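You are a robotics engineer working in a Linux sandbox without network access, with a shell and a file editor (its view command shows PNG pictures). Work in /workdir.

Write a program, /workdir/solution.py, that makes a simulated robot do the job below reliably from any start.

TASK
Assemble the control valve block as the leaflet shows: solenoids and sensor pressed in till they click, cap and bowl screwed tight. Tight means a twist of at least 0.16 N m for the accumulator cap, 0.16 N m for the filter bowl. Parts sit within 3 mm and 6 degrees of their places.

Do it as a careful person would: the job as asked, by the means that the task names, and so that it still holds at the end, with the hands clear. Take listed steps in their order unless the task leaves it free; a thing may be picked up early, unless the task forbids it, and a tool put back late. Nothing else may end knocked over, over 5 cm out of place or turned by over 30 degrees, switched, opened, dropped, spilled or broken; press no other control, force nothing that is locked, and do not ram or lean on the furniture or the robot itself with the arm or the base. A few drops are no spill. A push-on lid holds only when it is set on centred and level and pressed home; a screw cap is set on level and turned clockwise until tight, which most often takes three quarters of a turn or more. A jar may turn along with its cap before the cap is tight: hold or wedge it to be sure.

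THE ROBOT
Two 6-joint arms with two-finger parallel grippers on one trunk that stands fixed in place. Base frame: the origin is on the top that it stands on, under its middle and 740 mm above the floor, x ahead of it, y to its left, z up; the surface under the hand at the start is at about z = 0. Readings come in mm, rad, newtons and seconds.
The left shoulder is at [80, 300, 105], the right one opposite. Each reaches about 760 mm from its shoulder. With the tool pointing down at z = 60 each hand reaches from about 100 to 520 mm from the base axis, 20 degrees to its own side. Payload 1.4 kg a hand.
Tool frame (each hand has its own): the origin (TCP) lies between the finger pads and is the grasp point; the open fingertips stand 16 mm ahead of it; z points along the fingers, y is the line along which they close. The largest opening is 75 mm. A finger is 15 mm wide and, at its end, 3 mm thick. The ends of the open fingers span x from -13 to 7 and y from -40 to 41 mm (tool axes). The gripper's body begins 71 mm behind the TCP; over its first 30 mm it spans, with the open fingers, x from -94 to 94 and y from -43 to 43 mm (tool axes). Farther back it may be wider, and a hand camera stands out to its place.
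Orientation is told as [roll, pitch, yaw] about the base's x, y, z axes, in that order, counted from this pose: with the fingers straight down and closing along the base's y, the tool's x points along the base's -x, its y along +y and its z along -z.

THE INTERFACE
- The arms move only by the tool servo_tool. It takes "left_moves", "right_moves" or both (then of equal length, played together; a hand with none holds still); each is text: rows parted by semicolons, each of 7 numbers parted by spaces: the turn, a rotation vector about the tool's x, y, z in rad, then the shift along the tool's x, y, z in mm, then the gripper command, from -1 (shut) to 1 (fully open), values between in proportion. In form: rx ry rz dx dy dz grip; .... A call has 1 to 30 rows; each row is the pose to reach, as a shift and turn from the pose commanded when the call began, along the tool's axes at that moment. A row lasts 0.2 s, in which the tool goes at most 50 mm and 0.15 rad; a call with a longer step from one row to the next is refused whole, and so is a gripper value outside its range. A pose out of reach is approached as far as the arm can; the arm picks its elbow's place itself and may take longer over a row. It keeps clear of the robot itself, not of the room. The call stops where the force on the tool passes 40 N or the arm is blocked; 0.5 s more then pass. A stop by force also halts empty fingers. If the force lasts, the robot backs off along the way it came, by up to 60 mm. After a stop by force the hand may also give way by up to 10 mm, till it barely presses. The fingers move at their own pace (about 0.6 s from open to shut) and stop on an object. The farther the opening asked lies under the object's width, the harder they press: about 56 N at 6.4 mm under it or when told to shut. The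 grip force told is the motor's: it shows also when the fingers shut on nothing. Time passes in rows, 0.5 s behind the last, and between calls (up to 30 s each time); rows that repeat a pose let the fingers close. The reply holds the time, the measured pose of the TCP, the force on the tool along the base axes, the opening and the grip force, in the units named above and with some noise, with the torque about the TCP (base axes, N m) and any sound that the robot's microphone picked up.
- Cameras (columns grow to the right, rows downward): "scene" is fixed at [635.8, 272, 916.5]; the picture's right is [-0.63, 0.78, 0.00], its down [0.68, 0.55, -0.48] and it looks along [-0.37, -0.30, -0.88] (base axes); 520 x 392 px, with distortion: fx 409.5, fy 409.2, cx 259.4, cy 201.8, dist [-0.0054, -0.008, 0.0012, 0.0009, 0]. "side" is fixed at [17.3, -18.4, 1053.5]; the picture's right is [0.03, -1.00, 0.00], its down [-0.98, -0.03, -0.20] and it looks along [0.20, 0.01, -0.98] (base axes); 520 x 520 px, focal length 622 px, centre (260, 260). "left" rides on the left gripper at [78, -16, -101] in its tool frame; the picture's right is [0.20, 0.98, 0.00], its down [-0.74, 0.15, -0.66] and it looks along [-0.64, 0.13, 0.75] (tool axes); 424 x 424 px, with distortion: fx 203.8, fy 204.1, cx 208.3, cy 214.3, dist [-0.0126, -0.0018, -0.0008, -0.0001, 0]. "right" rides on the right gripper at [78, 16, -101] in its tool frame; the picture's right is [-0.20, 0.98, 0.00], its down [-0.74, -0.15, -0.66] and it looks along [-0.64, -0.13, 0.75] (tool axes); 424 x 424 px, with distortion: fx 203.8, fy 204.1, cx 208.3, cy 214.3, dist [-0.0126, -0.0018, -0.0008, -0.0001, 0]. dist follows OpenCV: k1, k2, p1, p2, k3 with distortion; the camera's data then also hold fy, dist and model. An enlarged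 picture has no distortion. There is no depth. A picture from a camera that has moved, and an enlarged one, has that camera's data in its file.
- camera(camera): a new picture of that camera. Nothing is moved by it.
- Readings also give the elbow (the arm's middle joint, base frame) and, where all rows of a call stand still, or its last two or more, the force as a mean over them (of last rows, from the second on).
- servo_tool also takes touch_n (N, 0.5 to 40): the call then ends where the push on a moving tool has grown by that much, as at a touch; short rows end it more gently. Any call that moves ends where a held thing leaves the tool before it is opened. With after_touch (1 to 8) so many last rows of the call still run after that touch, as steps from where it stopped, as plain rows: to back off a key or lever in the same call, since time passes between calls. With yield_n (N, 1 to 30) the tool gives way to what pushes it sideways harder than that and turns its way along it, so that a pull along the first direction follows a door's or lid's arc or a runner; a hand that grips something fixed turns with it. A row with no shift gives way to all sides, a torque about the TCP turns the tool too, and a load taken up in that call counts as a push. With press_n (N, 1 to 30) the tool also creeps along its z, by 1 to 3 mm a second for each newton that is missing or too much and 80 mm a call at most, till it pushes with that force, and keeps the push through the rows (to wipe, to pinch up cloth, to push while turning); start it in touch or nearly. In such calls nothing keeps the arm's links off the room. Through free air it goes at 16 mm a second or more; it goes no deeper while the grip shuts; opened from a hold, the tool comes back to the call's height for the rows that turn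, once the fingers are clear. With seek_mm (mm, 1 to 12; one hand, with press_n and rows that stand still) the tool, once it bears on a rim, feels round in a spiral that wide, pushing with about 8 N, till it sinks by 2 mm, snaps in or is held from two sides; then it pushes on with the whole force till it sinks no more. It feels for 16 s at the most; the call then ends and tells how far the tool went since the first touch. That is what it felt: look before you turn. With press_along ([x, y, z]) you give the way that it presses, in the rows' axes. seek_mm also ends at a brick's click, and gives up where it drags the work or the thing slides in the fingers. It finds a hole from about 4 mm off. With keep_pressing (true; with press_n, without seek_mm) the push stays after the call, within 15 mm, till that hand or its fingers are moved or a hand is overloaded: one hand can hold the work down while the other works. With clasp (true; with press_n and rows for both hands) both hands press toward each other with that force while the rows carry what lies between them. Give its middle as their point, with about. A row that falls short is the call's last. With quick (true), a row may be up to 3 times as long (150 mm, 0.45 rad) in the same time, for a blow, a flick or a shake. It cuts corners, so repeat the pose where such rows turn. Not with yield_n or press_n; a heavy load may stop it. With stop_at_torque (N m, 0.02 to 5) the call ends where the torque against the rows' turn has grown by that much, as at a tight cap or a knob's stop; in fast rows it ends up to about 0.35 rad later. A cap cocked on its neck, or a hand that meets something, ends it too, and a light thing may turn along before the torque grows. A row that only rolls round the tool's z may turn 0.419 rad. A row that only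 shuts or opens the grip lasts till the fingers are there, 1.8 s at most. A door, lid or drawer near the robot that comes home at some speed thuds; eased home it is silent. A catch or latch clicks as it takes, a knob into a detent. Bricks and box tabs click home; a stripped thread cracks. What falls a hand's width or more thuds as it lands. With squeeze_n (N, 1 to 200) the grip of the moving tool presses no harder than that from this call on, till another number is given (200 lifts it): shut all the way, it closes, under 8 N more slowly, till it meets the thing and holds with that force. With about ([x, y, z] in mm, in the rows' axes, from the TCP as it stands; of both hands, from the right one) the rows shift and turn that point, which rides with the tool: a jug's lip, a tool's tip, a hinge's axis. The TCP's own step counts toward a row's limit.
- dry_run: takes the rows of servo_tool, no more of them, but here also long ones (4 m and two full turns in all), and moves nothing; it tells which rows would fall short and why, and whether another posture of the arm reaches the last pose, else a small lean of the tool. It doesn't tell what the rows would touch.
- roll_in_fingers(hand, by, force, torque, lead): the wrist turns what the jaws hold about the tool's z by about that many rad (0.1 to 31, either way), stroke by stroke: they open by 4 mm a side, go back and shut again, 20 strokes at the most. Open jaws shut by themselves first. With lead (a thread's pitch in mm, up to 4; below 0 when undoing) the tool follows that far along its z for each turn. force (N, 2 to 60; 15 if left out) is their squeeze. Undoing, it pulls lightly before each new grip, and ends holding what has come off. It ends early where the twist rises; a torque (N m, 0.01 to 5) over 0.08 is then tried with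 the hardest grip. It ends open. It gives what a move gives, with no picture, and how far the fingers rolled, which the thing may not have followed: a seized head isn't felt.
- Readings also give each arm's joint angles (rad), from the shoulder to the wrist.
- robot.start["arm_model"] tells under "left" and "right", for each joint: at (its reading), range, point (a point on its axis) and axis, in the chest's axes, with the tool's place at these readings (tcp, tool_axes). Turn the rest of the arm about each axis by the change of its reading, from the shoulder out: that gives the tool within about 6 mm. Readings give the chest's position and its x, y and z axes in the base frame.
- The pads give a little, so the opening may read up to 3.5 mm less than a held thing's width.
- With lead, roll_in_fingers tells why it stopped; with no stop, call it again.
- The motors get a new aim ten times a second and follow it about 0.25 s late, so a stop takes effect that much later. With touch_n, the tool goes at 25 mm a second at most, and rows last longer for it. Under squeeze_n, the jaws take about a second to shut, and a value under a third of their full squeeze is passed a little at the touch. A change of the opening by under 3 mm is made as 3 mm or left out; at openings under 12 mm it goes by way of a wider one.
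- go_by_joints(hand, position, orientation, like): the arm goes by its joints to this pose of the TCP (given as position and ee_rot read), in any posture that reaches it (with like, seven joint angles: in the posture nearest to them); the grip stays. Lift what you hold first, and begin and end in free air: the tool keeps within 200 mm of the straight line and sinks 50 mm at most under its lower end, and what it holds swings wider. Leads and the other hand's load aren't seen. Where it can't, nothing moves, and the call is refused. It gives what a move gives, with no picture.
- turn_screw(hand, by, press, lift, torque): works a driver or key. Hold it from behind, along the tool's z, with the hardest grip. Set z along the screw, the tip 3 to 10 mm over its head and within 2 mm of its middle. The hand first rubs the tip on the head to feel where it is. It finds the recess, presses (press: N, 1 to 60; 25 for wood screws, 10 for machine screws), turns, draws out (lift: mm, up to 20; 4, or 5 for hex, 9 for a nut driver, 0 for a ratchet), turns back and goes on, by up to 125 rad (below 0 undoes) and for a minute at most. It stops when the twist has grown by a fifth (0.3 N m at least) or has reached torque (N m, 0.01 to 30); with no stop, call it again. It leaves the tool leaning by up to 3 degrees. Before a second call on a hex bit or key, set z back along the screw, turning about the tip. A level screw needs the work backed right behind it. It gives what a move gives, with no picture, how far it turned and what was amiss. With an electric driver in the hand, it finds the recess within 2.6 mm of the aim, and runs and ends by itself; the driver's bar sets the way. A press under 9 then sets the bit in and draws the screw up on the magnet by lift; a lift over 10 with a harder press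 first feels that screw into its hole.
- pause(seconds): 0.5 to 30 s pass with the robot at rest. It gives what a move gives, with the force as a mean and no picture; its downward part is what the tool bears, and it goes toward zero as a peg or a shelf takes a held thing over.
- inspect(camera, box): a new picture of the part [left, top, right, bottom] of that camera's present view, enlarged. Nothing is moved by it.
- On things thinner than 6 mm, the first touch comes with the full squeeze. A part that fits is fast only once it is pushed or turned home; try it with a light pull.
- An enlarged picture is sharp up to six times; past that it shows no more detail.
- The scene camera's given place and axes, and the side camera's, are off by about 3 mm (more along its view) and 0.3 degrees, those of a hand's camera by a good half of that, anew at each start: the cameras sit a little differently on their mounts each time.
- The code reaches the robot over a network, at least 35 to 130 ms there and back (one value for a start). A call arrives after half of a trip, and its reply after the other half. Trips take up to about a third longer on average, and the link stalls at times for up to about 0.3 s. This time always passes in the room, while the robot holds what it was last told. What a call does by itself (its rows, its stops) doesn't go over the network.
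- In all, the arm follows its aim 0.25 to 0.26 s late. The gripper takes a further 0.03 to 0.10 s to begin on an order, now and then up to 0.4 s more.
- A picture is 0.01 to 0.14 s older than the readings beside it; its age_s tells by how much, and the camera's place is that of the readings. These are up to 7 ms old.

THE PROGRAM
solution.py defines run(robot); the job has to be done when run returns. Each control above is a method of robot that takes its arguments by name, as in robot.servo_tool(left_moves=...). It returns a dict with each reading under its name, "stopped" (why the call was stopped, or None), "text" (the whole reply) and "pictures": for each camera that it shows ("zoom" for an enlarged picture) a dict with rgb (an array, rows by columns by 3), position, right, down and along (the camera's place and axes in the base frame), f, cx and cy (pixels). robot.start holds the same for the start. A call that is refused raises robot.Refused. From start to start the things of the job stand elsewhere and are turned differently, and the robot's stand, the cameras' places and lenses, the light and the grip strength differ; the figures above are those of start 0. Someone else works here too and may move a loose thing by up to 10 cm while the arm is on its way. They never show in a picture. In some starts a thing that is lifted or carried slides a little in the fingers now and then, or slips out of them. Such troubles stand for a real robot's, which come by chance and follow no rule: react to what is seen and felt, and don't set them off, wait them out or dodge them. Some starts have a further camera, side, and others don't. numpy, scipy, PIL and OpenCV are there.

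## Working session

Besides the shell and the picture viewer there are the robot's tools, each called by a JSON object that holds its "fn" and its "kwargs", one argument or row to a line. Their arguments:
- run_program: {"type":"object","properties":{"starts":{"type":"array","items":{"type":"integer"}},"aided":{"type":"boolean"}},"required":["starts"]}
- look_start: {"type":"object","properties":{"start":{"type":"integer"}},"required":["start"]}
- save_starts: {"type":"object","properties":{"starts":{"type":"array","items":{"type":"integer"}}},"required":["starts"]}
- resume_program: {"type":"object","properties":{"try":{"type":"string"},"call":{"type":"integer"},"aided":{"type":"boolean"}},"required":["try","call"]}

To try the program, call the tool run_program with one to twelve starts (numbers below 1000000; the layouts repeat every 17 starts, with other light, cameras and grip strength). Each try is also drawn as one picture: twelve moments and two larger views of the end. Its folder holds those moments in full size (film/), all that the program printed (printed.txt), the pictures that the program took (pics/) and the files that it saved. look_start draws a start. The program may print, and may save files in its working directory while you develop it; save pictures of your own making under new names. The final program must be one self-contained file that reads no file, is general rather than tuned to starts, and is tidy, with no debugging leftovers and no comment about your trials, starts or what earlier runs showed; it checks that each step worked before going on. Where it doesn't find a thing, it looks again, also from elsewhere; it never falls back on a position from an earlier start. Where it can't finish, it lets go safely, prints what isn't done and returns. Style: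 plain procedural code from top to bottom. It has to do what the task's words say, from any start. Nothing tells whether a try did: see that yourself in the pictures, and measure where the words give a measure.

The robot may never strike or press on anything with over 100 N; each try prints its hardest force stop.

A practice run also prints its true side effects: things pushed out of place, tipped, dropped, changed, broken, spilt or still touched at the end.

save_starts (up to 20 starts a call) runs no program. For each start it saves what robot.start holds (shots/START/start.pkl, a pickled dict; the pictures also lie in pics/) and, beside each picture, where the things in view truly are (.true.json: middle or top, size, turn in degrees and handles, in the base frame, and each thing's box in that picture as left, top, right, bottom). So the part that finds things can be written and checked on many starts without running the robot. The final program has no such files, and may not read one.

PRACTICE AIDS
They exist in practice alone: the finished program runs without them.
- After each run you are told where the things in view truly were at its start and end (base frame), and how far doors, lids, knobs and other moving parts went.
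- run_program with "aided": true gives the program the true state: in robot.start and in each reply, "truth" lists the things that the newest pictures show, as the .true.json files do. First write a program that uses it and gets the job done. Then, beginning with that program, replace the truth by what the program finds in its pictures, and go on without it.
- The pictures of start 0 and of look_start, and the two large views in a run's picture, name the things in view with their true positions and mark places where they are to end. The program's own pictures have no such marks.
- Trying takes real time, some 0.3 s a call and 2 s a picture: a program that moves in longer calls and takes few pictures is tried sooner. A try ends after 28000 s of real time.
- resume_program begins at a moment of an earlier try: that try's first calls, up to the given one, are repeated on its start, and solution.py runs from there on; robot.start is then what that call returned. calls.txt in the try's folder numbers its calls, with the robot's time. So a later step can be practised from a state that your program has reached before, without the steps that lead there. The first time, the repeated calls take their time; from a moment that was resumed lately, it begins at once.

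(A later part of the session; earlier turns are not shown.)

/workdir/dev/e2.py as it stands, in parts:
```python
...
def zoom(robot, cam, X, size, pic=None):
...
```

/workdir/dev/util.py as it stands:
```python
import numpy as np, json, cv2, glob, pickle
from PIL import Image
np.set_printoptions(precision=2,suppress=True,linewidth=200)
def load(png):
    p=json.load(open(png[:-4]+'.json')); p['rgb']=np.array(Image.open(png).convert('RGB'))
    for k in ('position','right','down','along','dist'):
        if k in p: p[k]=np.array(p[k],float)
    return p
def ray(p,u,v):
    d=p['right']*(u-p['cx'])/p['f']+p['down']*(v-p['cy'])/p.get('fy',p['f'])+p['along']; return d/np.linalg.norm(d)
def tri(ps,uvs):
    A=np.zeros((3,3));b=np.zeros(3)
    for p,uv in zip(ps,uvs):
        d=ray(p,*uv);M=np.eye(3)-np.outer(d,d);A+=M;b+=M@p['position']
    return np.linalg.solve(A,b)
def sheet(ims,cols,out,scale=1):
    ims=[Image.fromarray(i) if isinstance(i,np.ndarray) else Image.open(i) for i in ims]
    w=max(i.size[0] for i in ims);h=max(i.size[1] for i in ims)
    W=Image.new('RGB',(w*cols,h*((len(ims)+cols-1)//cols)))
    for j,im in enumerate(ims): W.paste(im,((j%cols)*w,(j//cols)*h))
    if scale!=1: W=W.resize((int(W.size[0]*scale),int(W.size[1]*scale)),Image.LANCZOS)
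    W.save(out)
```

{"fn": "run_program", "kwargs": {
  "starts": [17,1,2,4,13],
  "aided": true
}}

```text
start 17: the program ran to its end; ended at 2 s after 16 calls; force stops 0; side effects: none; picture: runs/007_start17/film.png
truly, at the start (base frame, mm): green valve spool middle [445.0, -72.0, 28.0], turned -124.0 degrees; red valve spool middle [260.0, 275.0, 32.0], turned -90.0 degrees; blue valve spool middle [406.0, 82.0, 28.0], turned 60.0 degrees; yellow valve spool middle [260.0, 235.0, 32.0], turned -90.0 degrees; accumulator piston middle [483.0, 157.0, 17.0], turned 163.0 degrees; filter cartridge middle [176.0, 47.0, 23.0], turned -176.0 degrees; shift solenoid middle [175.0, -48.0, 27.0], turned 51.0 degrees; shift solenoid middle [431.0, -131.0, 27.0], turned -118.0 degrees; shift solenoid middle [339.0, -286.0, 27.0], turned -105.0 degrees; shift solenoid middle [433.0, -258.0, 27.0], turned 65.0 degrees; accumulator cap middle [478.0, 267.0, 14.0], turned -172.0 degrees; filter bowl middle [369.0, 154.0, 26.0], turned -75.0 degrees; pressure sensor middle [108.0, -24.0, 22.0], turned -28.0 degrees; leaflet middle [595.0, -125.0, 133.0], turned -87.0 degrees; small seal bin middle [653.0, -470.0, 38.0], turned -91.0 degrees; small plug box middle [635.0, -600.0, 24.0], turned -90.0 degrees
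truly, at the end (base frame, mm): green valve spool middle [445.0, -72.0, 28.0], turned -124.0 degrees; red valve spool middle [260.0, 275.0, 32.0], turned -90.0 degrees; blue valve spool middle [406.0, 82.0, 28.0], turned 60.0 degrees; yellow valve spool middle [260.0, 235.0, 32.0], turned -90.0 degrees; accumulator piston middle [483.0, 157.0, 17.0], turned 163.0 degrees; filter cartridge middle [176.0, 47.0, 23.0], turned -176.0 degrees; shift solenoid middle [175.0, -48.0, 27.0], turned 51.0 degrees; shift solenoid middle [431.0, -131.0, 27.0], turned -118.0 degrees; shift solenoid middle [339.0, -286.0, 27.0], turned -105.0 degrees; shift solenoid middle [433.0, -258.0, 27.0], turned 65.0 degrees; accumulator cap middle [478.0, 267.0, 14.0], turned -172.0 degrees; filter bowl middle [369.0, 154.0, 26.0], turned -75.0 degrees; pressure sensor middle [108.0, -24.0, 22.0], turned -28.0 degrees; leaflet middle [595.0, -125.0, 133.0], turned -87.0 degrees; small seal bin middle [653.0, -470.0, 38.0], turned -91.0 degrees; small plug box middle [635.0, -600.0, 24.0], turned -90.0 degrees
scene [310. -50.  45.] 2.61 times; it has an f, cx and cy of its own
scene [310.   5.  45.] 5.36 times; it has an f, cx and cy of its own
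scene [ 310. -105.   45.] 5.05 times; it has an f, cx and cy of its own
side [310. -50.  45.] 3.36 times; it has an f, cx and cy of its own
side [310.   5.  45.] 6.75 times; it has an f, cx and cy of its own
side [ 310. -105.   45.] 6.67 times; it has an f, cx and cy of its own
green valve spool
scene [445.0, -72.0, 28.0] 10.40 times; it has an f, cx and cy of its own
red valve spool
scene [260.0, 275.0, 32.0] 11.28 times; it has an f, cx and cy of its own
blue valve spool
scene [406.0, 82.0, 28.0] 11.17 times; it has an f, cx and cy of its own
yellow valve spool
scene [260.0, 235.0, 32.0] 11.06 times; it has an f, cx and cy of its own
accumulator piston
scene [483.0, 157.0, 17.0] 11.82 times; it has an f, cx and cy of its own
filter cartridge
scene [176.0, 47.0, 23.0] 9.62 times; it has an f, cx and cy of its own
shift solenoid
scene [175.0, -48.0, 27.0] 9.11 times; it has an f, cx and cy of its own
accumulator cap
scene [478.0, 267.0, 14.0] 12.62 times; it has an f, cx and cy of its own
filter bowl
scene [369.0, 154.0, 26.0] 11.30 times; it has an f, cx and cy of its own
pressure sensor
scene [108.0, -24.0, 22.0] 8.88 times; it has an f, cx and cy of its own

start 1: the program ran to its end; ended at 1 s after 16 calls; force stops 0; side effects: none; picture: runs/007_start1/film.png
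truly, at the start (base frame, mm): green valve spool middle [392.0, 228.0, 28.0], turned 86.0 degrees; red valve spool middle [260.0, 275.0, 32.0], turned -90.0 degrees; blue valve spool middle [181.0, -50.0, 28.0], turned 37.0 degrees; yellow valve spool middle [260.0, 235.0, 32.0], turned -90.0 degrees; accumulator piston middle [440.0, -107.0, 17.0], turned -96.0 degrees; filter cartridge middle [477.0, 26.0, 23.0], turned 7.0 degrees; shift solenoid middle [131.0, -43.0, 27.0], turned 178.0 degrees; shift solenoid middle [186.0, 6.0, 27.0], turned -8.0 degrees; shift solenoid middle [300.0, -247.0, 27.0], turned 148.0 degrees; shift solenoid middle [431.0, -25.0, 27.0], turned 94.0 degrees; accumulator cap middle [154.0, 283.0, 14.0], turned 144.0 degrees; filter bowl middle [126.0, 19.0, 26.0], turned 81.0 degrees; pressure sensor middle [167.0, -238.0, 22.0], turned 153.0 degrees; small seal box middle [635.0, -470.0, 24.0], turned -92.0 degrees; small seal bin middle [653.0, -470.0, 38.0], turned -91.0 degrees; leaflet middle [639.0, 20.0, 133.0], turned -99.0 degrees
truly, at the end (base frame, mm): green valve spool middle [392.0, 228.0, 28.0], turned 86.0 degrees; red valve spool middle [260.0, 275.0, 32.0], turned -90.0 degrees; blue valve spool middle [181.0, -50.0, 28.0], turned 37.0 degrees; yellow valve spool middle [260.0, 235.0, 32.0], turned -90.0 degrees; accumulator piston middle [440.0, -107.0, 17.0], turned -96.0 degrees; filter cartridge middle [477.0, 26.0, 23.0], turned 7.0 degrees; shift solenoid middle [131.0, -43.0, 27.0], turned 178.0 degrees; shift solenoid middle [186.0, 6.0, 27.0], turned -8.0 degrees; shift solenoid middle [300.0, -247.0, 27.0], turned 148.0 degrees; shift solenoid middle [431.0, -25.0, 27.0], turned 94.0 degrees; accumulator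 cap middle [154.0, 283.0, 14.0], turned 144.0 degrees; filter bowl middle [126.0, 19.0, 26.0], turned 81.0 degrees; pressure sensor middle [167.0, -238.0, 22.0], turned 153.0 degrees; small seal box middle [635.0, -470.0, 24.0], turned -92.0 degrees; small seal bin middle [653.0, -470.0, 38.0], turned -91.0 degrees; leaflet middle [639.0, 20.0, 133.0], turned -99.0 degrees
scene [310. -50.  45.] 2.78 times; it has an f, cx and cy of its own
scene [310.   5.  45.] 5.68 times; it has an f, cx and cy of its own
scene [ 310. -105.   45.] 5.36 times; it has an f, cx and cy of its own
side [310. -50.  45.] 3.59 times; it has an f, cx and cy of its own
side [310.   5.  45.] 7.22 times; it has an f, cx and cy of its own
side [ 310. -105.   45.] 7.22 times; it has an f, cx and cy of its own
green valve spool
scene [392.0, 228.0, 28.0] 12.23 times; it has an f, cx and cy of its own
red valve spool
scene [260.0, 275.0, 32.0] 11.82 times; it has an f, cx and cy of its own
blue valve spool
scene [181.0, -50.0, 28.0] 9.78 times; it has an f, cx and cy of its own
yellow valve spool
scene [260.0, 235.0, 32.0] 11.54 times; it has an f, cx and cy of its own
accumulator piston
scene [440.0, -107.0, 17.0] 10.86 times; it has an f, cx and cy of its own
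filter cartridge
scene [477.0, 26.0, 23.0] 11.56 times; it has an f, cx and cy of its own
shift solenoid
scene [131.0, -43.0, 27.0] 9.56 times; it has an f, cx and cy of its own
accumulator cap
scene [154.0, 283.0, 14.0] 11.50 times; it has an f, cx and cy of its own
filter bowl
scene [126.0, 19.0, 26.0] 10.00 times; it has an f, cx and cy of its own
pressure sensor
scene [167.0, -238.0, 22.0] 8.90 times; it has an f, cx and cy of its own

start 2: the program ran to its end; ended at 2 s after 16 calls; force stops 0; side effects: none; picture: runs/007_start2/film.png
truly, at the start (base frame, mm): green valve spool middle [445.0, 89.0, 28.0], turned -59.0 degrees; red valve spool middle [260.0, 375.0, 32.0], turned -90.0 degrees; blue valve spool middle [336.0, 274.0, 28.0], turned -1.0 degrees; yellow valve spool middle [260.0, 335.0, 32.0], turned -90.0 degrees; accumulator piston middle [178.0, 152.0, 17.0], turned -48.0 degrees; filter cartridge middle [526.0, 359.0, 23.0], turned 41.0 degrees; shift solenoid middle [335.0, -129.0, 27.0], turned -61.0 degrees; shift solenoid middle [432.0, -57.0, 27.0], turned -170.0 degrees; shift solenoid middle [103.0, -43.0, 27.0], turned 63.0 degrees; shift solenoid middle [91.0, -147.0, 27.0], turned 106.0 degrees; accumulator cap middle [442.0, 38.0, 14.0], turned -95.0 degrees; filter bowl middle [335.0, 453.0, 26.0], turned 145.0 degrees; pressure sensor middle [179.0, 41.0, 22.0], turned 3.0 degrees; small seal box middle [635.0, -370.0, 24.0], turned -92.0 degrees; small seal bin middle [653.0, -370.0, 38.0], turned -91.0 degrees; small plug box middle [635.0, -500.0, 24.0], turned -90.0 degrees
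truly, at the end (base frame, mm): green valve spool middle [445.0, 89.0, 28.0], turned -59.0 degrees; red valve spool middle [260.0, 375.0, 32.0], turned -90.0 degrees; blue valve spool middle [336.0, 274.0, 28.0], turned -1.0 degrees; yellow valve spool middle [260.0, 335.0, 32.0], turned -90.0 degrees; accumulator piston middle [178.0, 152.0, 17.0], turned -48.0 degrees; filter cartridge middle [526.0, 359.0, 23.0], turned 41.0 degrees; shift solenoid middle [335.0, -129.0, 27.0], turned -61.0 degrees; shift solenoid middle [432.0, -57.0, 27.0], turned -170.0 degrees; shift solenoid middle [103.0, -43.0, 27.0], turned 63.0 degrees; shift solenoid middle [91.0, -147.0, 27.0], turned 106.0 degrees; accumulator cap middle [442.0, 38.0, 14.0], turned -95.0 degrees; filter bowl middle [335.0, 453.0, 26.0], turned 145.0 degrees; pressure sensor middle [179.0, 41.0, 22.0], turned 3.0 degrees; small seal box middle [635.0, -370.0, 24.0], turned -92.0 degrees; small seal bin middle [653.0, -370.0, 38.0], turned -91.0 degrees; small plug box middle [635.0, -500.0, 24.0], turned -90.0 degrees
scene [310.  50.  45.] 3.49 times; it has an f, cx and cy of its own
scene [310. 105.  45.] 6.98 times; it has an f, cx and cy of its own
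scene [310.  -5.  45.] 6.84 times; it has an f, cx and cy of its own
side [310.  50.  45.] 3.61 times; it has an f, cx and cy of its own
side [310. 105.  45.] 7.22 times; it has an f, cx and cy of its own
side [310.  -5.  45.] 7.22 times; it has an f, cx and cy of its own
green valve spool
scene [445.0, 89.0, 28.0] 13.94 times; it has an f, cx and cy of its own
red valve spool
scene [260.0, 375.0, 32.0] 14.40 times; it has an f, cx and cy of its own
blue valve spool
scene [336.0, 274.0, 28.0] 14.40 times; it has an f, cx and cy of its own
yellow valve spool
scene [260.0, 335.0, 32.0] 13.90 times; it has an f, cx and cy of its own
accumulator piston
scene [178.0, 152.0, 17.0] 12.98 times; it has an f, cx and cy of its own
filter cartridge
scene [526.0, 359.0, 23.0] 15.35 times; it has an f, cx and cy of its own
shift solenoid
scene [335.0, -129.0, 27.0] 12.23 times; it has an f, cx and cy of its own
accumulator cap
scene [442.0, 38.0, 14.0] 13.70 times; it has an f, cx and cy of its own
filter bowl
scene [335.0, 453.0, 26.0] 14.81 times; it has an f, cx and cy of its own
pressure sensor
scene [179.0, 41.0, 22.0] 12.62 times; it has an f, cx and cy of its own

start 4: the program ran to its end; ended at 2 s after 16 calls; force stops 0; side effects: none; picture: runs/007_start4/film.png
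truly, at the start (base frame, mm): green valve spool middle [170.0, 249.0, 28.0], turned 70.0 degrees; red valve spool middle [260.0, 275.0, 32.0], turned -90.0 degrees; blue valve spool middle [155.0, -32.0, 28.0], turned 36.0 degrees; yellow valve spool middle [260.0, 235.0, 32.0], turned -90.0 degrees; accumulator piston middle [442.0, 199.0, 17.0], turned 94.0 degrees; filter cartridge middle [247.0, 341.0, 23.0], turned -48.0 degrees; shift solenoid middle [222.0, -175.0, 27.0], turned -9.0 degrees; shift solenoid middle [481.0, -278.0, 27.0], turned -169.0 degrees; shift solenoid middle [408.0, -387.0, 27.0], turned -29.0 degrees; shift solenoid middle [450.0, -94.0, 27.0], turned -9.0 degrees; accumulator cap middle [185.0, 23.0, 14.0], turned -153.0 degrees; filter bowl middle [449.0, 321.0, 26.0], turned 167.0 degrees; pressure sensor middle [242.0, -353.0, 22.0], turned -98.0 degrees; small seal box middle [635.0, -470.0, 24.0], turned -92.0 degrees; small seal bin middle [653.0, -470.0, 38.0], turned -91.0 degrees; leaflet middle [609.0, 28.0, 133.0], turned -88.0 degrees
truly, at the end (base frame, mm): green valve spool middle [170.0, 249.0, 28.0], turned 70.0 degrees; red valve spool middle [260.0, 275.0, 32.0], turned -90.0 degrees; blue valve spool middle [155.0, -32.0, 28.0], turned 36.0 degrees; yellow valve spool middle [260.0, 235.0, 32.0], turned -90.0 degrees; accumulator piston middle [442.0, 199.0, 17.0], turned 94.0 degrees; filter cartridge middle [247.0, 341.0, 23.0], turned -48.0 degrees; shift solenoid middle [222.0, -175.0, 27.0], turned -9.0 degrees; shift solenoid middle [481.0, -278.0, 27.0], turned -169.0 degrees; shift solenoid middle [408.0, -387.0, 27.0], turned -29.0 degrees; shift solenoid middle [450.0, -94.0, 27.0], turned -9.0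 degrees; accumulator cap middle [185.0, 23.0, 14.0], turned -153.0 degrees; filter bowl middle [449.0, 321.0, 26.0], turned 167.0 degrees; pressure sensor middle [242.0, -353.0, 22.0], turned -98.0 degrees; small seal box middle [635.0, -470.0, 24.0], turned -92.0 degrees; small seal bin middle [653.0, -470.0, 38.0], turned -91.0 degrees; leaflet middle [609.0, 28.0, 133.0], turned -88.0 degrees
scene [310. -50.  45.] 3.20 times; it has an f, cx and cy of its own
scene [310.   5.  45.] 6.50 times; it has an f, cx and cy of its own
scene [ 310. -105.   45.] 6.19 times; it has an f, cx and cy of its own
side [310. -50.  45.] 3.56 times; it has an f, cx and cy of its own
side [310.   5.  45.] 7.12 times; it has an f, cx and cy of its own
side [ 310. -105.   45.] 7.12 times; it has an f, cx and cy of its own
green valve spool
scene [170.0, 249.0, 28.0] 12.98 times; it has an f, cx and cy of its own
red valve spool
scene [260.0, 275.0, 32.0] 13.49 times; it has an f, cx and cy of its own
blue valve spool
scene [155.0, -32.0, 28.0] 11.50 times; it has an f, cx and cy of its own
yellow valve spool
scene [260.0, 235.0, 32.0] 13.04 times; it has an f, cx and cy of its own
accumulator piston
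scene [442.0, 199.0, 17.0] 13.93 times; it has an f, cx and cy of its own
filter cartridge
scene [247.0, 341.0, 23.0] 13.93 times; it has an f, cx and cy of its own
shift solenoid
scene [222.0, -175.0, 27.0] 11.06 times; it has an f, cx and cy of its own
accumulator cap
scene [185.0, 23.0, 14.0] 12.10 times; it has an f, cx and cy of its own
filter bowl
scene [449.0, 321.0, 26.0] 14.84 times; it has an f, cx and cy of its own
pressure sensor
scene [242.0, -353.0, 22.0] 10.19 times; it has an f, cx and cy of its own

start 13: the program ran to its end; ended at 2 s after 16 calls; force stops 0; side effects: none; picture: runs/007_start13/film.png
truly, at the start (base frame, mm): green valve spool middle [404.0, 234.0, 28.0], turned 156.0 degrees; red valve spool middle [260.0, 275.0, 32.0], turned -90.0 degrees; blue valve spool middle [125.0, 207.0, 28.0], turned -13.0 degrees; yellow valve spool middle [260.0, 235.0, 32.0], turned -90.0 degrees; accumulator piston middle [427.0, -110.0, 17.0], turned 8.0 degrees; filter cartridge middle [464.0, -58.0, 23.0], turned 88.0 degrees; shift solenoid middle [113.0, -98.0, 27.0], turned -136.0 degrees; shift solenoid middle [460.0, -352.0, 27.0], turned -33.0 degrees; shift solenoid middle [152.0, 11.0, 27.0], turned -172.0 degrees; shift solenoid middle [164.0, -62.0, 27.0], turned -95.0 degrees; accumulator cap middle [377.0, 285.0, 14.0], turned -66.0 degrees; filter bowl middle [200.0, 203.0, 26.0], turned -12.0 degrees; pressure sensor middle [416.0, -64.0, 22.0], turned -41.0 degrees; small seal box middle [635.0, -470.0, 24.0], turned -92.0 degrees; leaflet middle [623.0, -63.0, 133.0], turned -83.0 degrees; small seal bin middle [653.0, -470.0, 38.0], turned -91.0 degrees
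truly, at the end (base frame, mm): green valve spool middle [404.0, 234.0, 28.0], turned 156.0 degrees; red valve spool middle [260.0, 275.0, 32.0], turned -90.0 degrees; blue valve spool middle [125.0, 207.0, 28.0], turned -13.0 degrees; yellow valve spool middle [260.0, 235.0, 32.0], turned -90.0 degrees; accumulator piston middle [427.0, -110.0, 17.0], turned 8.0 degrees; filter cartridge middle [464.0, -58.0, 23.0], turned 88.0 degrees; shift solenoid middle [113.0, -98.0, 27.0], turned -136.0 degrees; shift solenoid middle [460.0, -352.0, 27.0], turned -33.0 degrees; shift solenoid middle [152.0, 11.0, 27.0], turned -172.0 degrees; shift solenoid middle [164.0, -62.0, 27.0], turned -95.0 degrees; accumulator cap middle [377.0, 285.0, 14.0], turned -66.0 degrees; filter bowl middle [200.0, 203.0, 26.0], turned -12.0 degrees; pressure sensor middle [416.0, -64.0, 22.0], turned -41.0 degrees; small seal box middle [635.0, -470.0, 24.0], turned -92.0 degrees; leaflet middle [623.0, -63.0, 133.0], turned -83.0 degrees; small seal bin middle [653.0, -470.0, 38.0], turned -91.0 degrees
scene [310. -50.  45.] 4.77 times; it has an f, cx and cy of its own
scene [310.   5.  45.] 9.31 times; it has an f, cx and cy of its own
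scene [ 310. -105.   45.] 9.80 times; it has an f, cx and cy of its own
side [310. -50.  45.] 2.84 times; it has an f, cx and cy of its own
side [310.   5.  45.] 5.65 times; it has an f, cx and cy of its own
side [ 310. -105.   45.] 5.65 times; it has an f, cx and cy of its own
green valve spool
scene [404.0, 234.0, 28.0] 15.35 times; it has an f, cx and cy of its own
red valve spool
scene [260.0, 275.0, 32.0] 15.35 times; it has an f, cx and cy of its own
blue valve spool
scene [125.0, 207.0, 28.0] 15.28 times; it has an f, cx and cy of its own
yellow valve spool
scene [260.0, 235.0, 32.0] 15.35 times; it has an f, cx and cy of its own
accumulator piston
scene [427.0, -110.0, 17.0] 15.35 times; it has an f, cx and cy of its own
filter cartridge
scene [464.0, -58.0, 23.0] 15.35 times; it has an f, cx and cy of its own
shift solenoid
scene [113.0, -98.0, 27.0] 15.35 times; it has an f, cx and cy of its own
accumulator cap
scene [377.0, 285.0, 14.0] 15.35 times; it has an f, cx and cy of its own
filter bowl
scene [200.0, 203.0, 26.0] 15.35 times; it has an f, cx and cy of its own
pressure sensor
scene [416.0, -64.0, 22.0] 15.35 times; it has an f, cx and cy of its own
```

```bash
cd /workdir/dev; python3 - <<'EOF'
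from util import *
fs=sorted(glob.glob('../runs/007_start17/pics/*zoom.png'))[6:]
fs2=sorted(glob.glob('../runs/007_start13/pics/*zoom.png'))[6:]
ims=[np.array(Image.open(f).convert('RGB'))[:,90:430] for f in fs+fs2]
sheet(ims,5,'/tmp/a.png')
EOF
```

```text
(no output)
```

View /tmp/a.png

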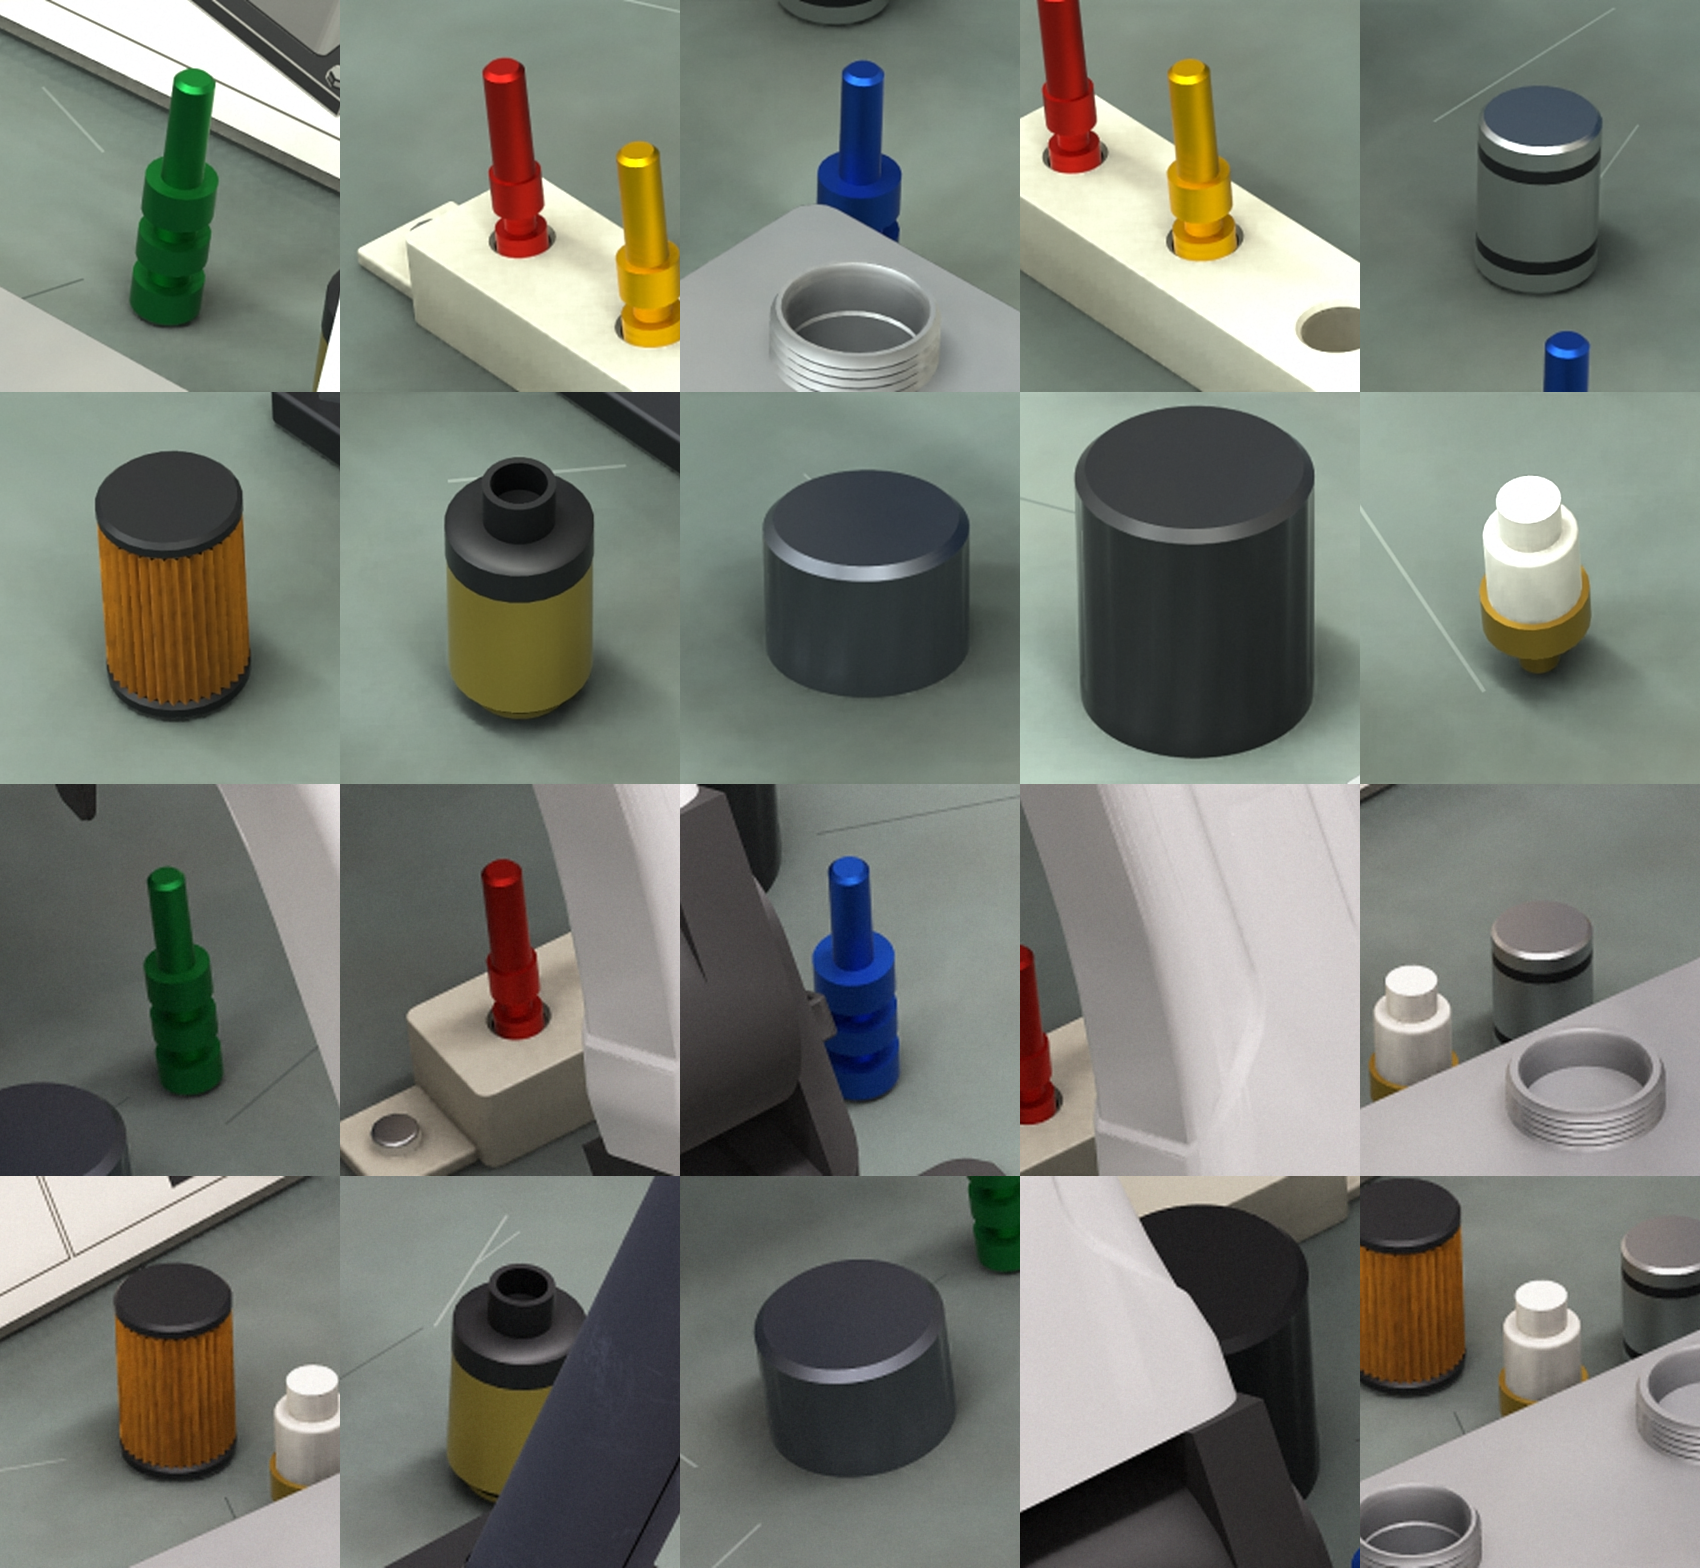

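```bash
cd /workdir/dev; python3 - <<'EOF'
from util import *
fs=sorted(glob.glob('../runs/007_start17/pics/*zoom.png'))[:6]
sheet(fs,3,'/tmp/a.png')
EOF
```

```text
(no output)
```

View /tmp/a.png

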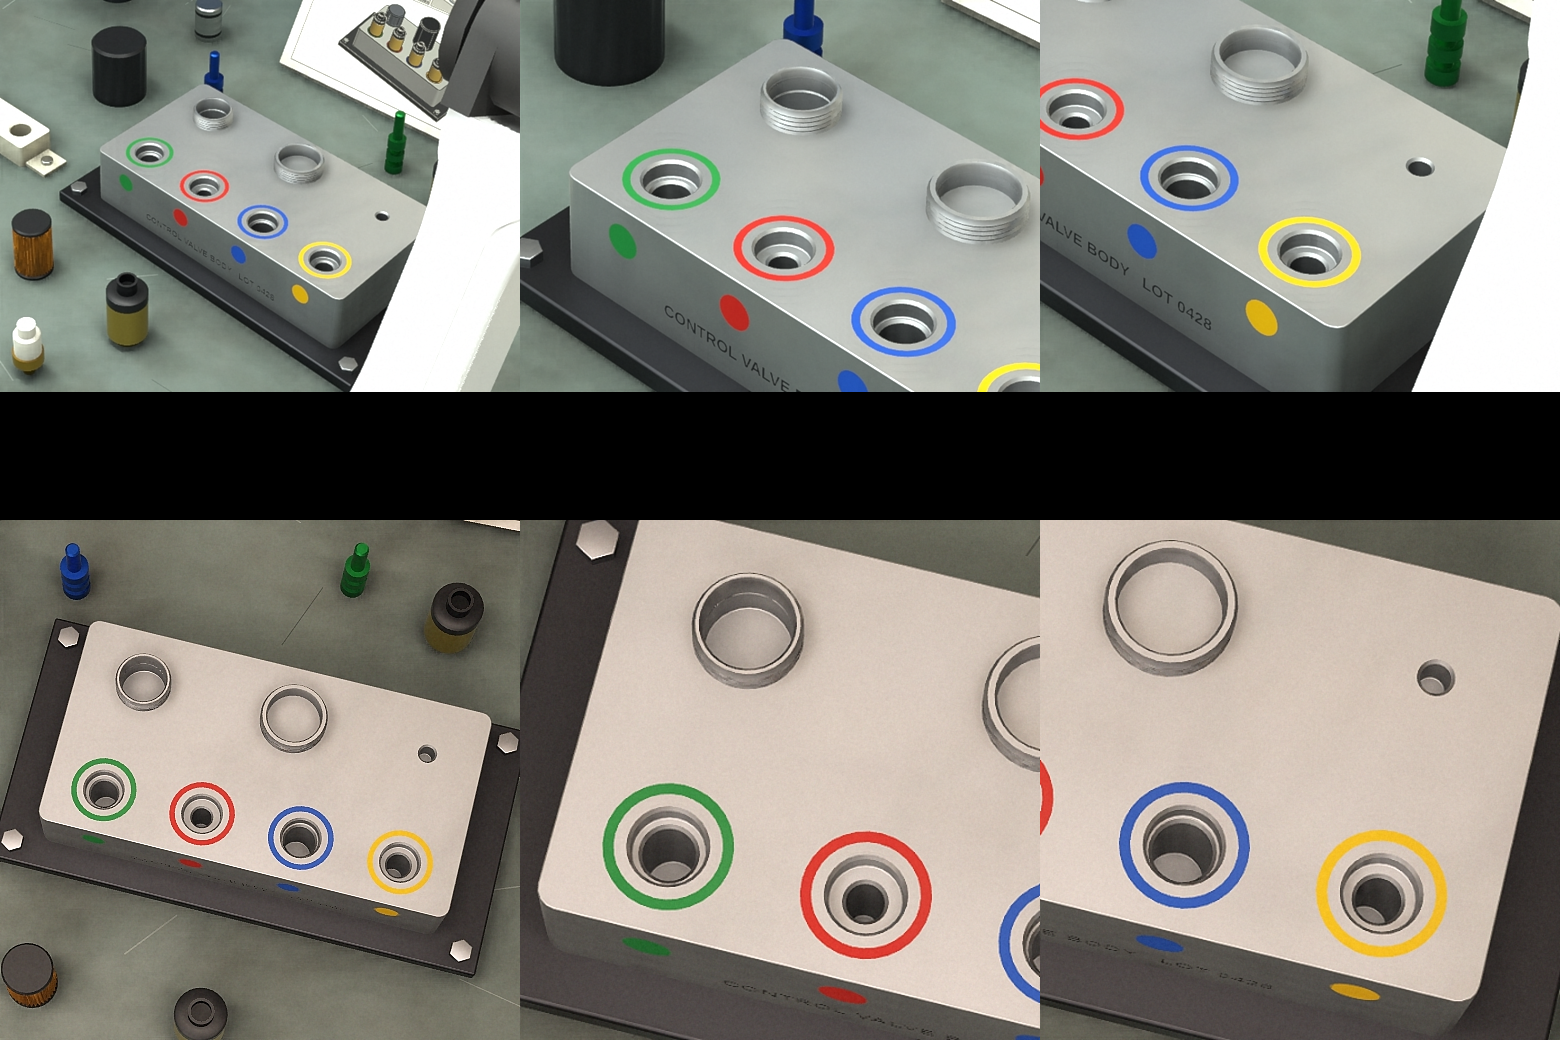

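```bash
cd /workdir/dev; cat > fit0.py <<'EOF'
from util import *
from scipy.spatial.transform import Rotation as Rot
from scipy.optimize import least_squares
def view(p):
    return dict(R=np.array([p['right'],p['down'],p['along']]),p=p['position'].copy(),f=np.array([p['f'],p.get('fy',p['f'])]),c=np.array([p['cx'],p['cy']]),k=p.get('dist',np.zeros(5)),img=np.sqrt(p['rgb'].astype(np.float32)/255),rgb=p['rgb'])
def project(v,X):
    d=(X-v['p'])@v['R'].T; z=np.maximum(d[...,2:],1); n=d[...,:2]/z
    k=v['k']; x,y=n[...,0],n[...,1]; r2=np.minimum(x*x+y*y,4); s=1+k[0]*r2+k[1]*r2*r2
    return np.stack([x*s+2*k[2]*x*y+k[3]*(r2+2*x*x),y*s+k[2]*(r2+2*y*y)+2*k[3]*x*y],-1)*v['f']+v['c']-0.5*OFF
OFF=0
def moved(v,x,about):
    Q=Rot.from_rotvec(x[3:6]).as_matrix(); w=dict(v); w['R']=v['R']@Q.T; w['p']=about+Q@(v['p']-about)+x[:3]; return w
def circle(c,r,n=36):
    a=np.arange(n)*2*np.pi/n; e=np.stack([np.cos(a),np.sin(a),0*a],1); return np.array(c)+r*e, np.stack([-e[:,1],e[:,0],0*a],1)
def line(a,b,n):
    a=np.array(a,float);b=np.array(b,float);t=(np.arange(n)+.5)/n; return a+np.outer(t,b-a), np.tile((b-a)/np.linalg.norm(b-a),(n,1))
def edges(v,X,T,rng):
    u=project(v,X); t=project(v,X+.1*T)-u; t/=np.linalg.norm(t,axis=1,keepdims=True)+1e-9; n=np.stack([t[:,1],-t[:,0]],1)
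    s=np.arange(-rng-1,rng+1.01,.5); P=u[:,None]+s[None,:,None]*n[:,None]
    prof=sum(cv2.remap(v['img'],*[(P[...,i]+o*t[:,None,i]).astype(np.float32) for i in (0,1)],cv2.INTER_CUBIC) for o in (-1,0,1))/3
    g=np.linalg.norm(prof[:,2:]-prof[:,:-2],axis=2); s=s[1:-1]
    pk=(g[:,1:-1]>=g[:,:-2])&(g[:,1:-1]>g[:,2:]); sc=pk*g[:,1:-1]*np.exp(-.5*(s[1:-1]/(rng*.7))**2)
    j=sc.argmax(1)+1; i=np.arange(len(u)); a,b,c=g[i,j-1],g[i,j],g[i,j+1]
    off=s[j]+.25*(a-c)/np.minimum(a-2*b+c,-1e-6)
    H,W=v['img'].shape[:2]
    ok=(sc.max(1)>.015)&(u[:,0]>rng+2)&(u[:,0]<W-rng-3)&(u[:,1]>rng+2)&(u[:,1]<H-rng-3)
    return u+np.where(ok,off,0)[:,None]*n,n,ok,b
EOF
cat > geo.py <<'EOF'
from fit0 import *
names='rx pitch ro ri n1x n1y n1z n1o n1i n2x n2y n2z n2o n2i sx sy sr x0 x1 y0 y1 bo'.split()
g0=np.array([-31,54,17.3,14.6,31,75,8,15,13,31,-7,8,18,15.5,31,-81.5,5,-55,55,-110,110,11.3])
def model(g):
    G=dict(zip(names,g)); E=[]
    for k in (1.5,.5,-.5,-1.5):
        E+=[circle([G['rx'],k*G['pitch'],0],G['ro']),circle([G['rx'],k*G['pitch'],0],G['ri']),circle([G['rx'],k*G['pitch'],0],G['bo'])]
    for n in ('n1','n2'):
        E+=[circle([G[n+'x'],G[n+'y'],G[n+'z']],G[n+'o']),circle([G[n+'x'],G[n+'y'],G[n+'z']],G[n+'i'])]
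    E+=[circle([G['sx'],G['sy'],0],G['sr'],18)]
    E+=[line([G[x],-100,0],[G[x],100,0],40) for x in ('x0','x1')]+[line([-45,G[y],0],[45,G[y],0],20) for y in ('y0','y1')]
    return np.vstack([e[0] for e in E]),np.vstack([e[1] for e in E])
def ringinit(v):
    best=None
    X=np.vstack([circle([-31,k*54,0],16,24)[0] for k in (1.5,.5,-.5,-1.5)])
    sat=cv2.GaussianBlur(v['img'].max(2)-v['img'].min(2),(0,0),2)
    for dx in np.arange(-9,9.1,1):
        for dy in np.arange(-9,9.1,1):
            u=project(v,X+[dx,dy,0]).astype(np.float32); s=cv2.remap(sat,u[None,:,0],u[None,:,1],cv2.INTER_LINEAR).sum()
            if best is None or s>best[0]: best=(s,dx,dy)
    v['p']-=[best[1],best[2],0]
if __name__=='__main__':
    V=[]
    for s,dy in ((17,0),(1,0),(2,100),(4,0),(13,0)):
        fs=sorted(glob.glob(f'../runs/007_start{s}/pics/*zoom.png'))[:6]
        for f in (fs[0],fs[3],fs[4],fs[5]):
            v=view(load(f)); v['p']-=[308,-48+dy,61]; v['p0']=v['p'].copy(); ringinit(v); V.append(v)
    g=g0.astype(float).copy(); xs=np.zeros((len(V),6))
    for it,rng in enumerate([5,4,3,2,2,1.5,1.5]):
        X,T=model(g); M=[edges(moved(v,x,np.zeros(3)),X,T,rng) for v,x in zip(V,xs)]
        def res(p):
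            X,_=model(p[:len(g)]); out=[(p[:2]-g0[:2])*[100,0]]
            for v,x,(u,n,ok,_) in zip(V,p[len(g):].reshape(-1,6),M):
                w=moved(v,x,np.zeros(3))
                out+=[((project(w,X)-u)*n).sum(1)[ok]/.3,x[3:]/.005,[(w['p']-v['p0'])@v['R'][2]/6]]
            return np.concatenate(out)
        r=least_squares(res,np.r_[g,xs.ravel()],loss='soft_l1',x_scale=np.r_[np.ones(len(g)),np.tile([1,1,1,.01,.01,.01],len(V))],max_nfev=6)
        g=r.x[:len(names)]; xs=r.x[len(names):].reshape(-1,6); print(np.median(abs(r.fun))*.3)
    print(dict(zip(names,g.round(2).tolist())))
    print(np.array([v['p0']-moved(v,x,np.zeros(3))['p'] for v,x in zip(V,xs)]).T)
    ims=[]
    for v,x in list(zip(V,xs))[:4]:
        im=cv2.resize(v['rgb'],None,fx=1.5,fy=1.5)
        for u in project(moved(v,x,np.zeros(3)),model(g)[0]): cv2.circle(im,tuple(((u+.5)*1.5-.5).round().astype(int).tolist()),1,(255,0,255),-1)
        ims.append(im)
    sheet(ims,2,'/tmp/a.png')
EOF
time python3 geo.py
```

```text
0.5615417779069608
0.4410026796200625
0.25410629541562535
0.16604611892090212
0.13786624491215788
0.128564132859894
0.128564132859894
{'rx': -30.86, 'pitch': 53.82, 'ro': 17.3, 'ri': 14.48, 'n1x': 30.95, 'n1y': 74.77, 'n1z': 9.69, 'n1o': 13.93, 'n1i': 12.93, 'n2x': 31.03, 'n2y': -7.32, 'n2z': 8.26, 'n2o': 17.28, 'n2i': 15.75, 'sx': 30.92, 'sy': -81.72, 'sr': 5.09, 'x0': -54.75, 'x1': 55.06, 'y0': -111.42, 'y1': 111.63, 'bo': 11.04}
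[[-0.45  3.82  2.56  3.87 -1.08  2.95 -0.88  0.43  0.55  1.24  1.79  2.05 -0.98 -4.26 -5.06 -3.42 -0.74 -1.9  -1.81 -1.63]
 [-4.7  -0.88  2.11 -3.71  1.87 -1.64 -4.98  0.46 -5.7  -8.83 -7.55  2.07 -2.86 -0.03  5.84 -2.19 -1.67 -1.07 -3.37 -2.44]
 [-0.07 -0.71 -0.75 -0.38  6.92  0.55 -0.51 -0.55  1.34  2.14  0.83  1.48  3.98 -0.69 -1.48  0.14  3.45 -0.13  0.63  0.58]]
real	0m10.346s
user	0m13.628s
sys	0m0.341s
```

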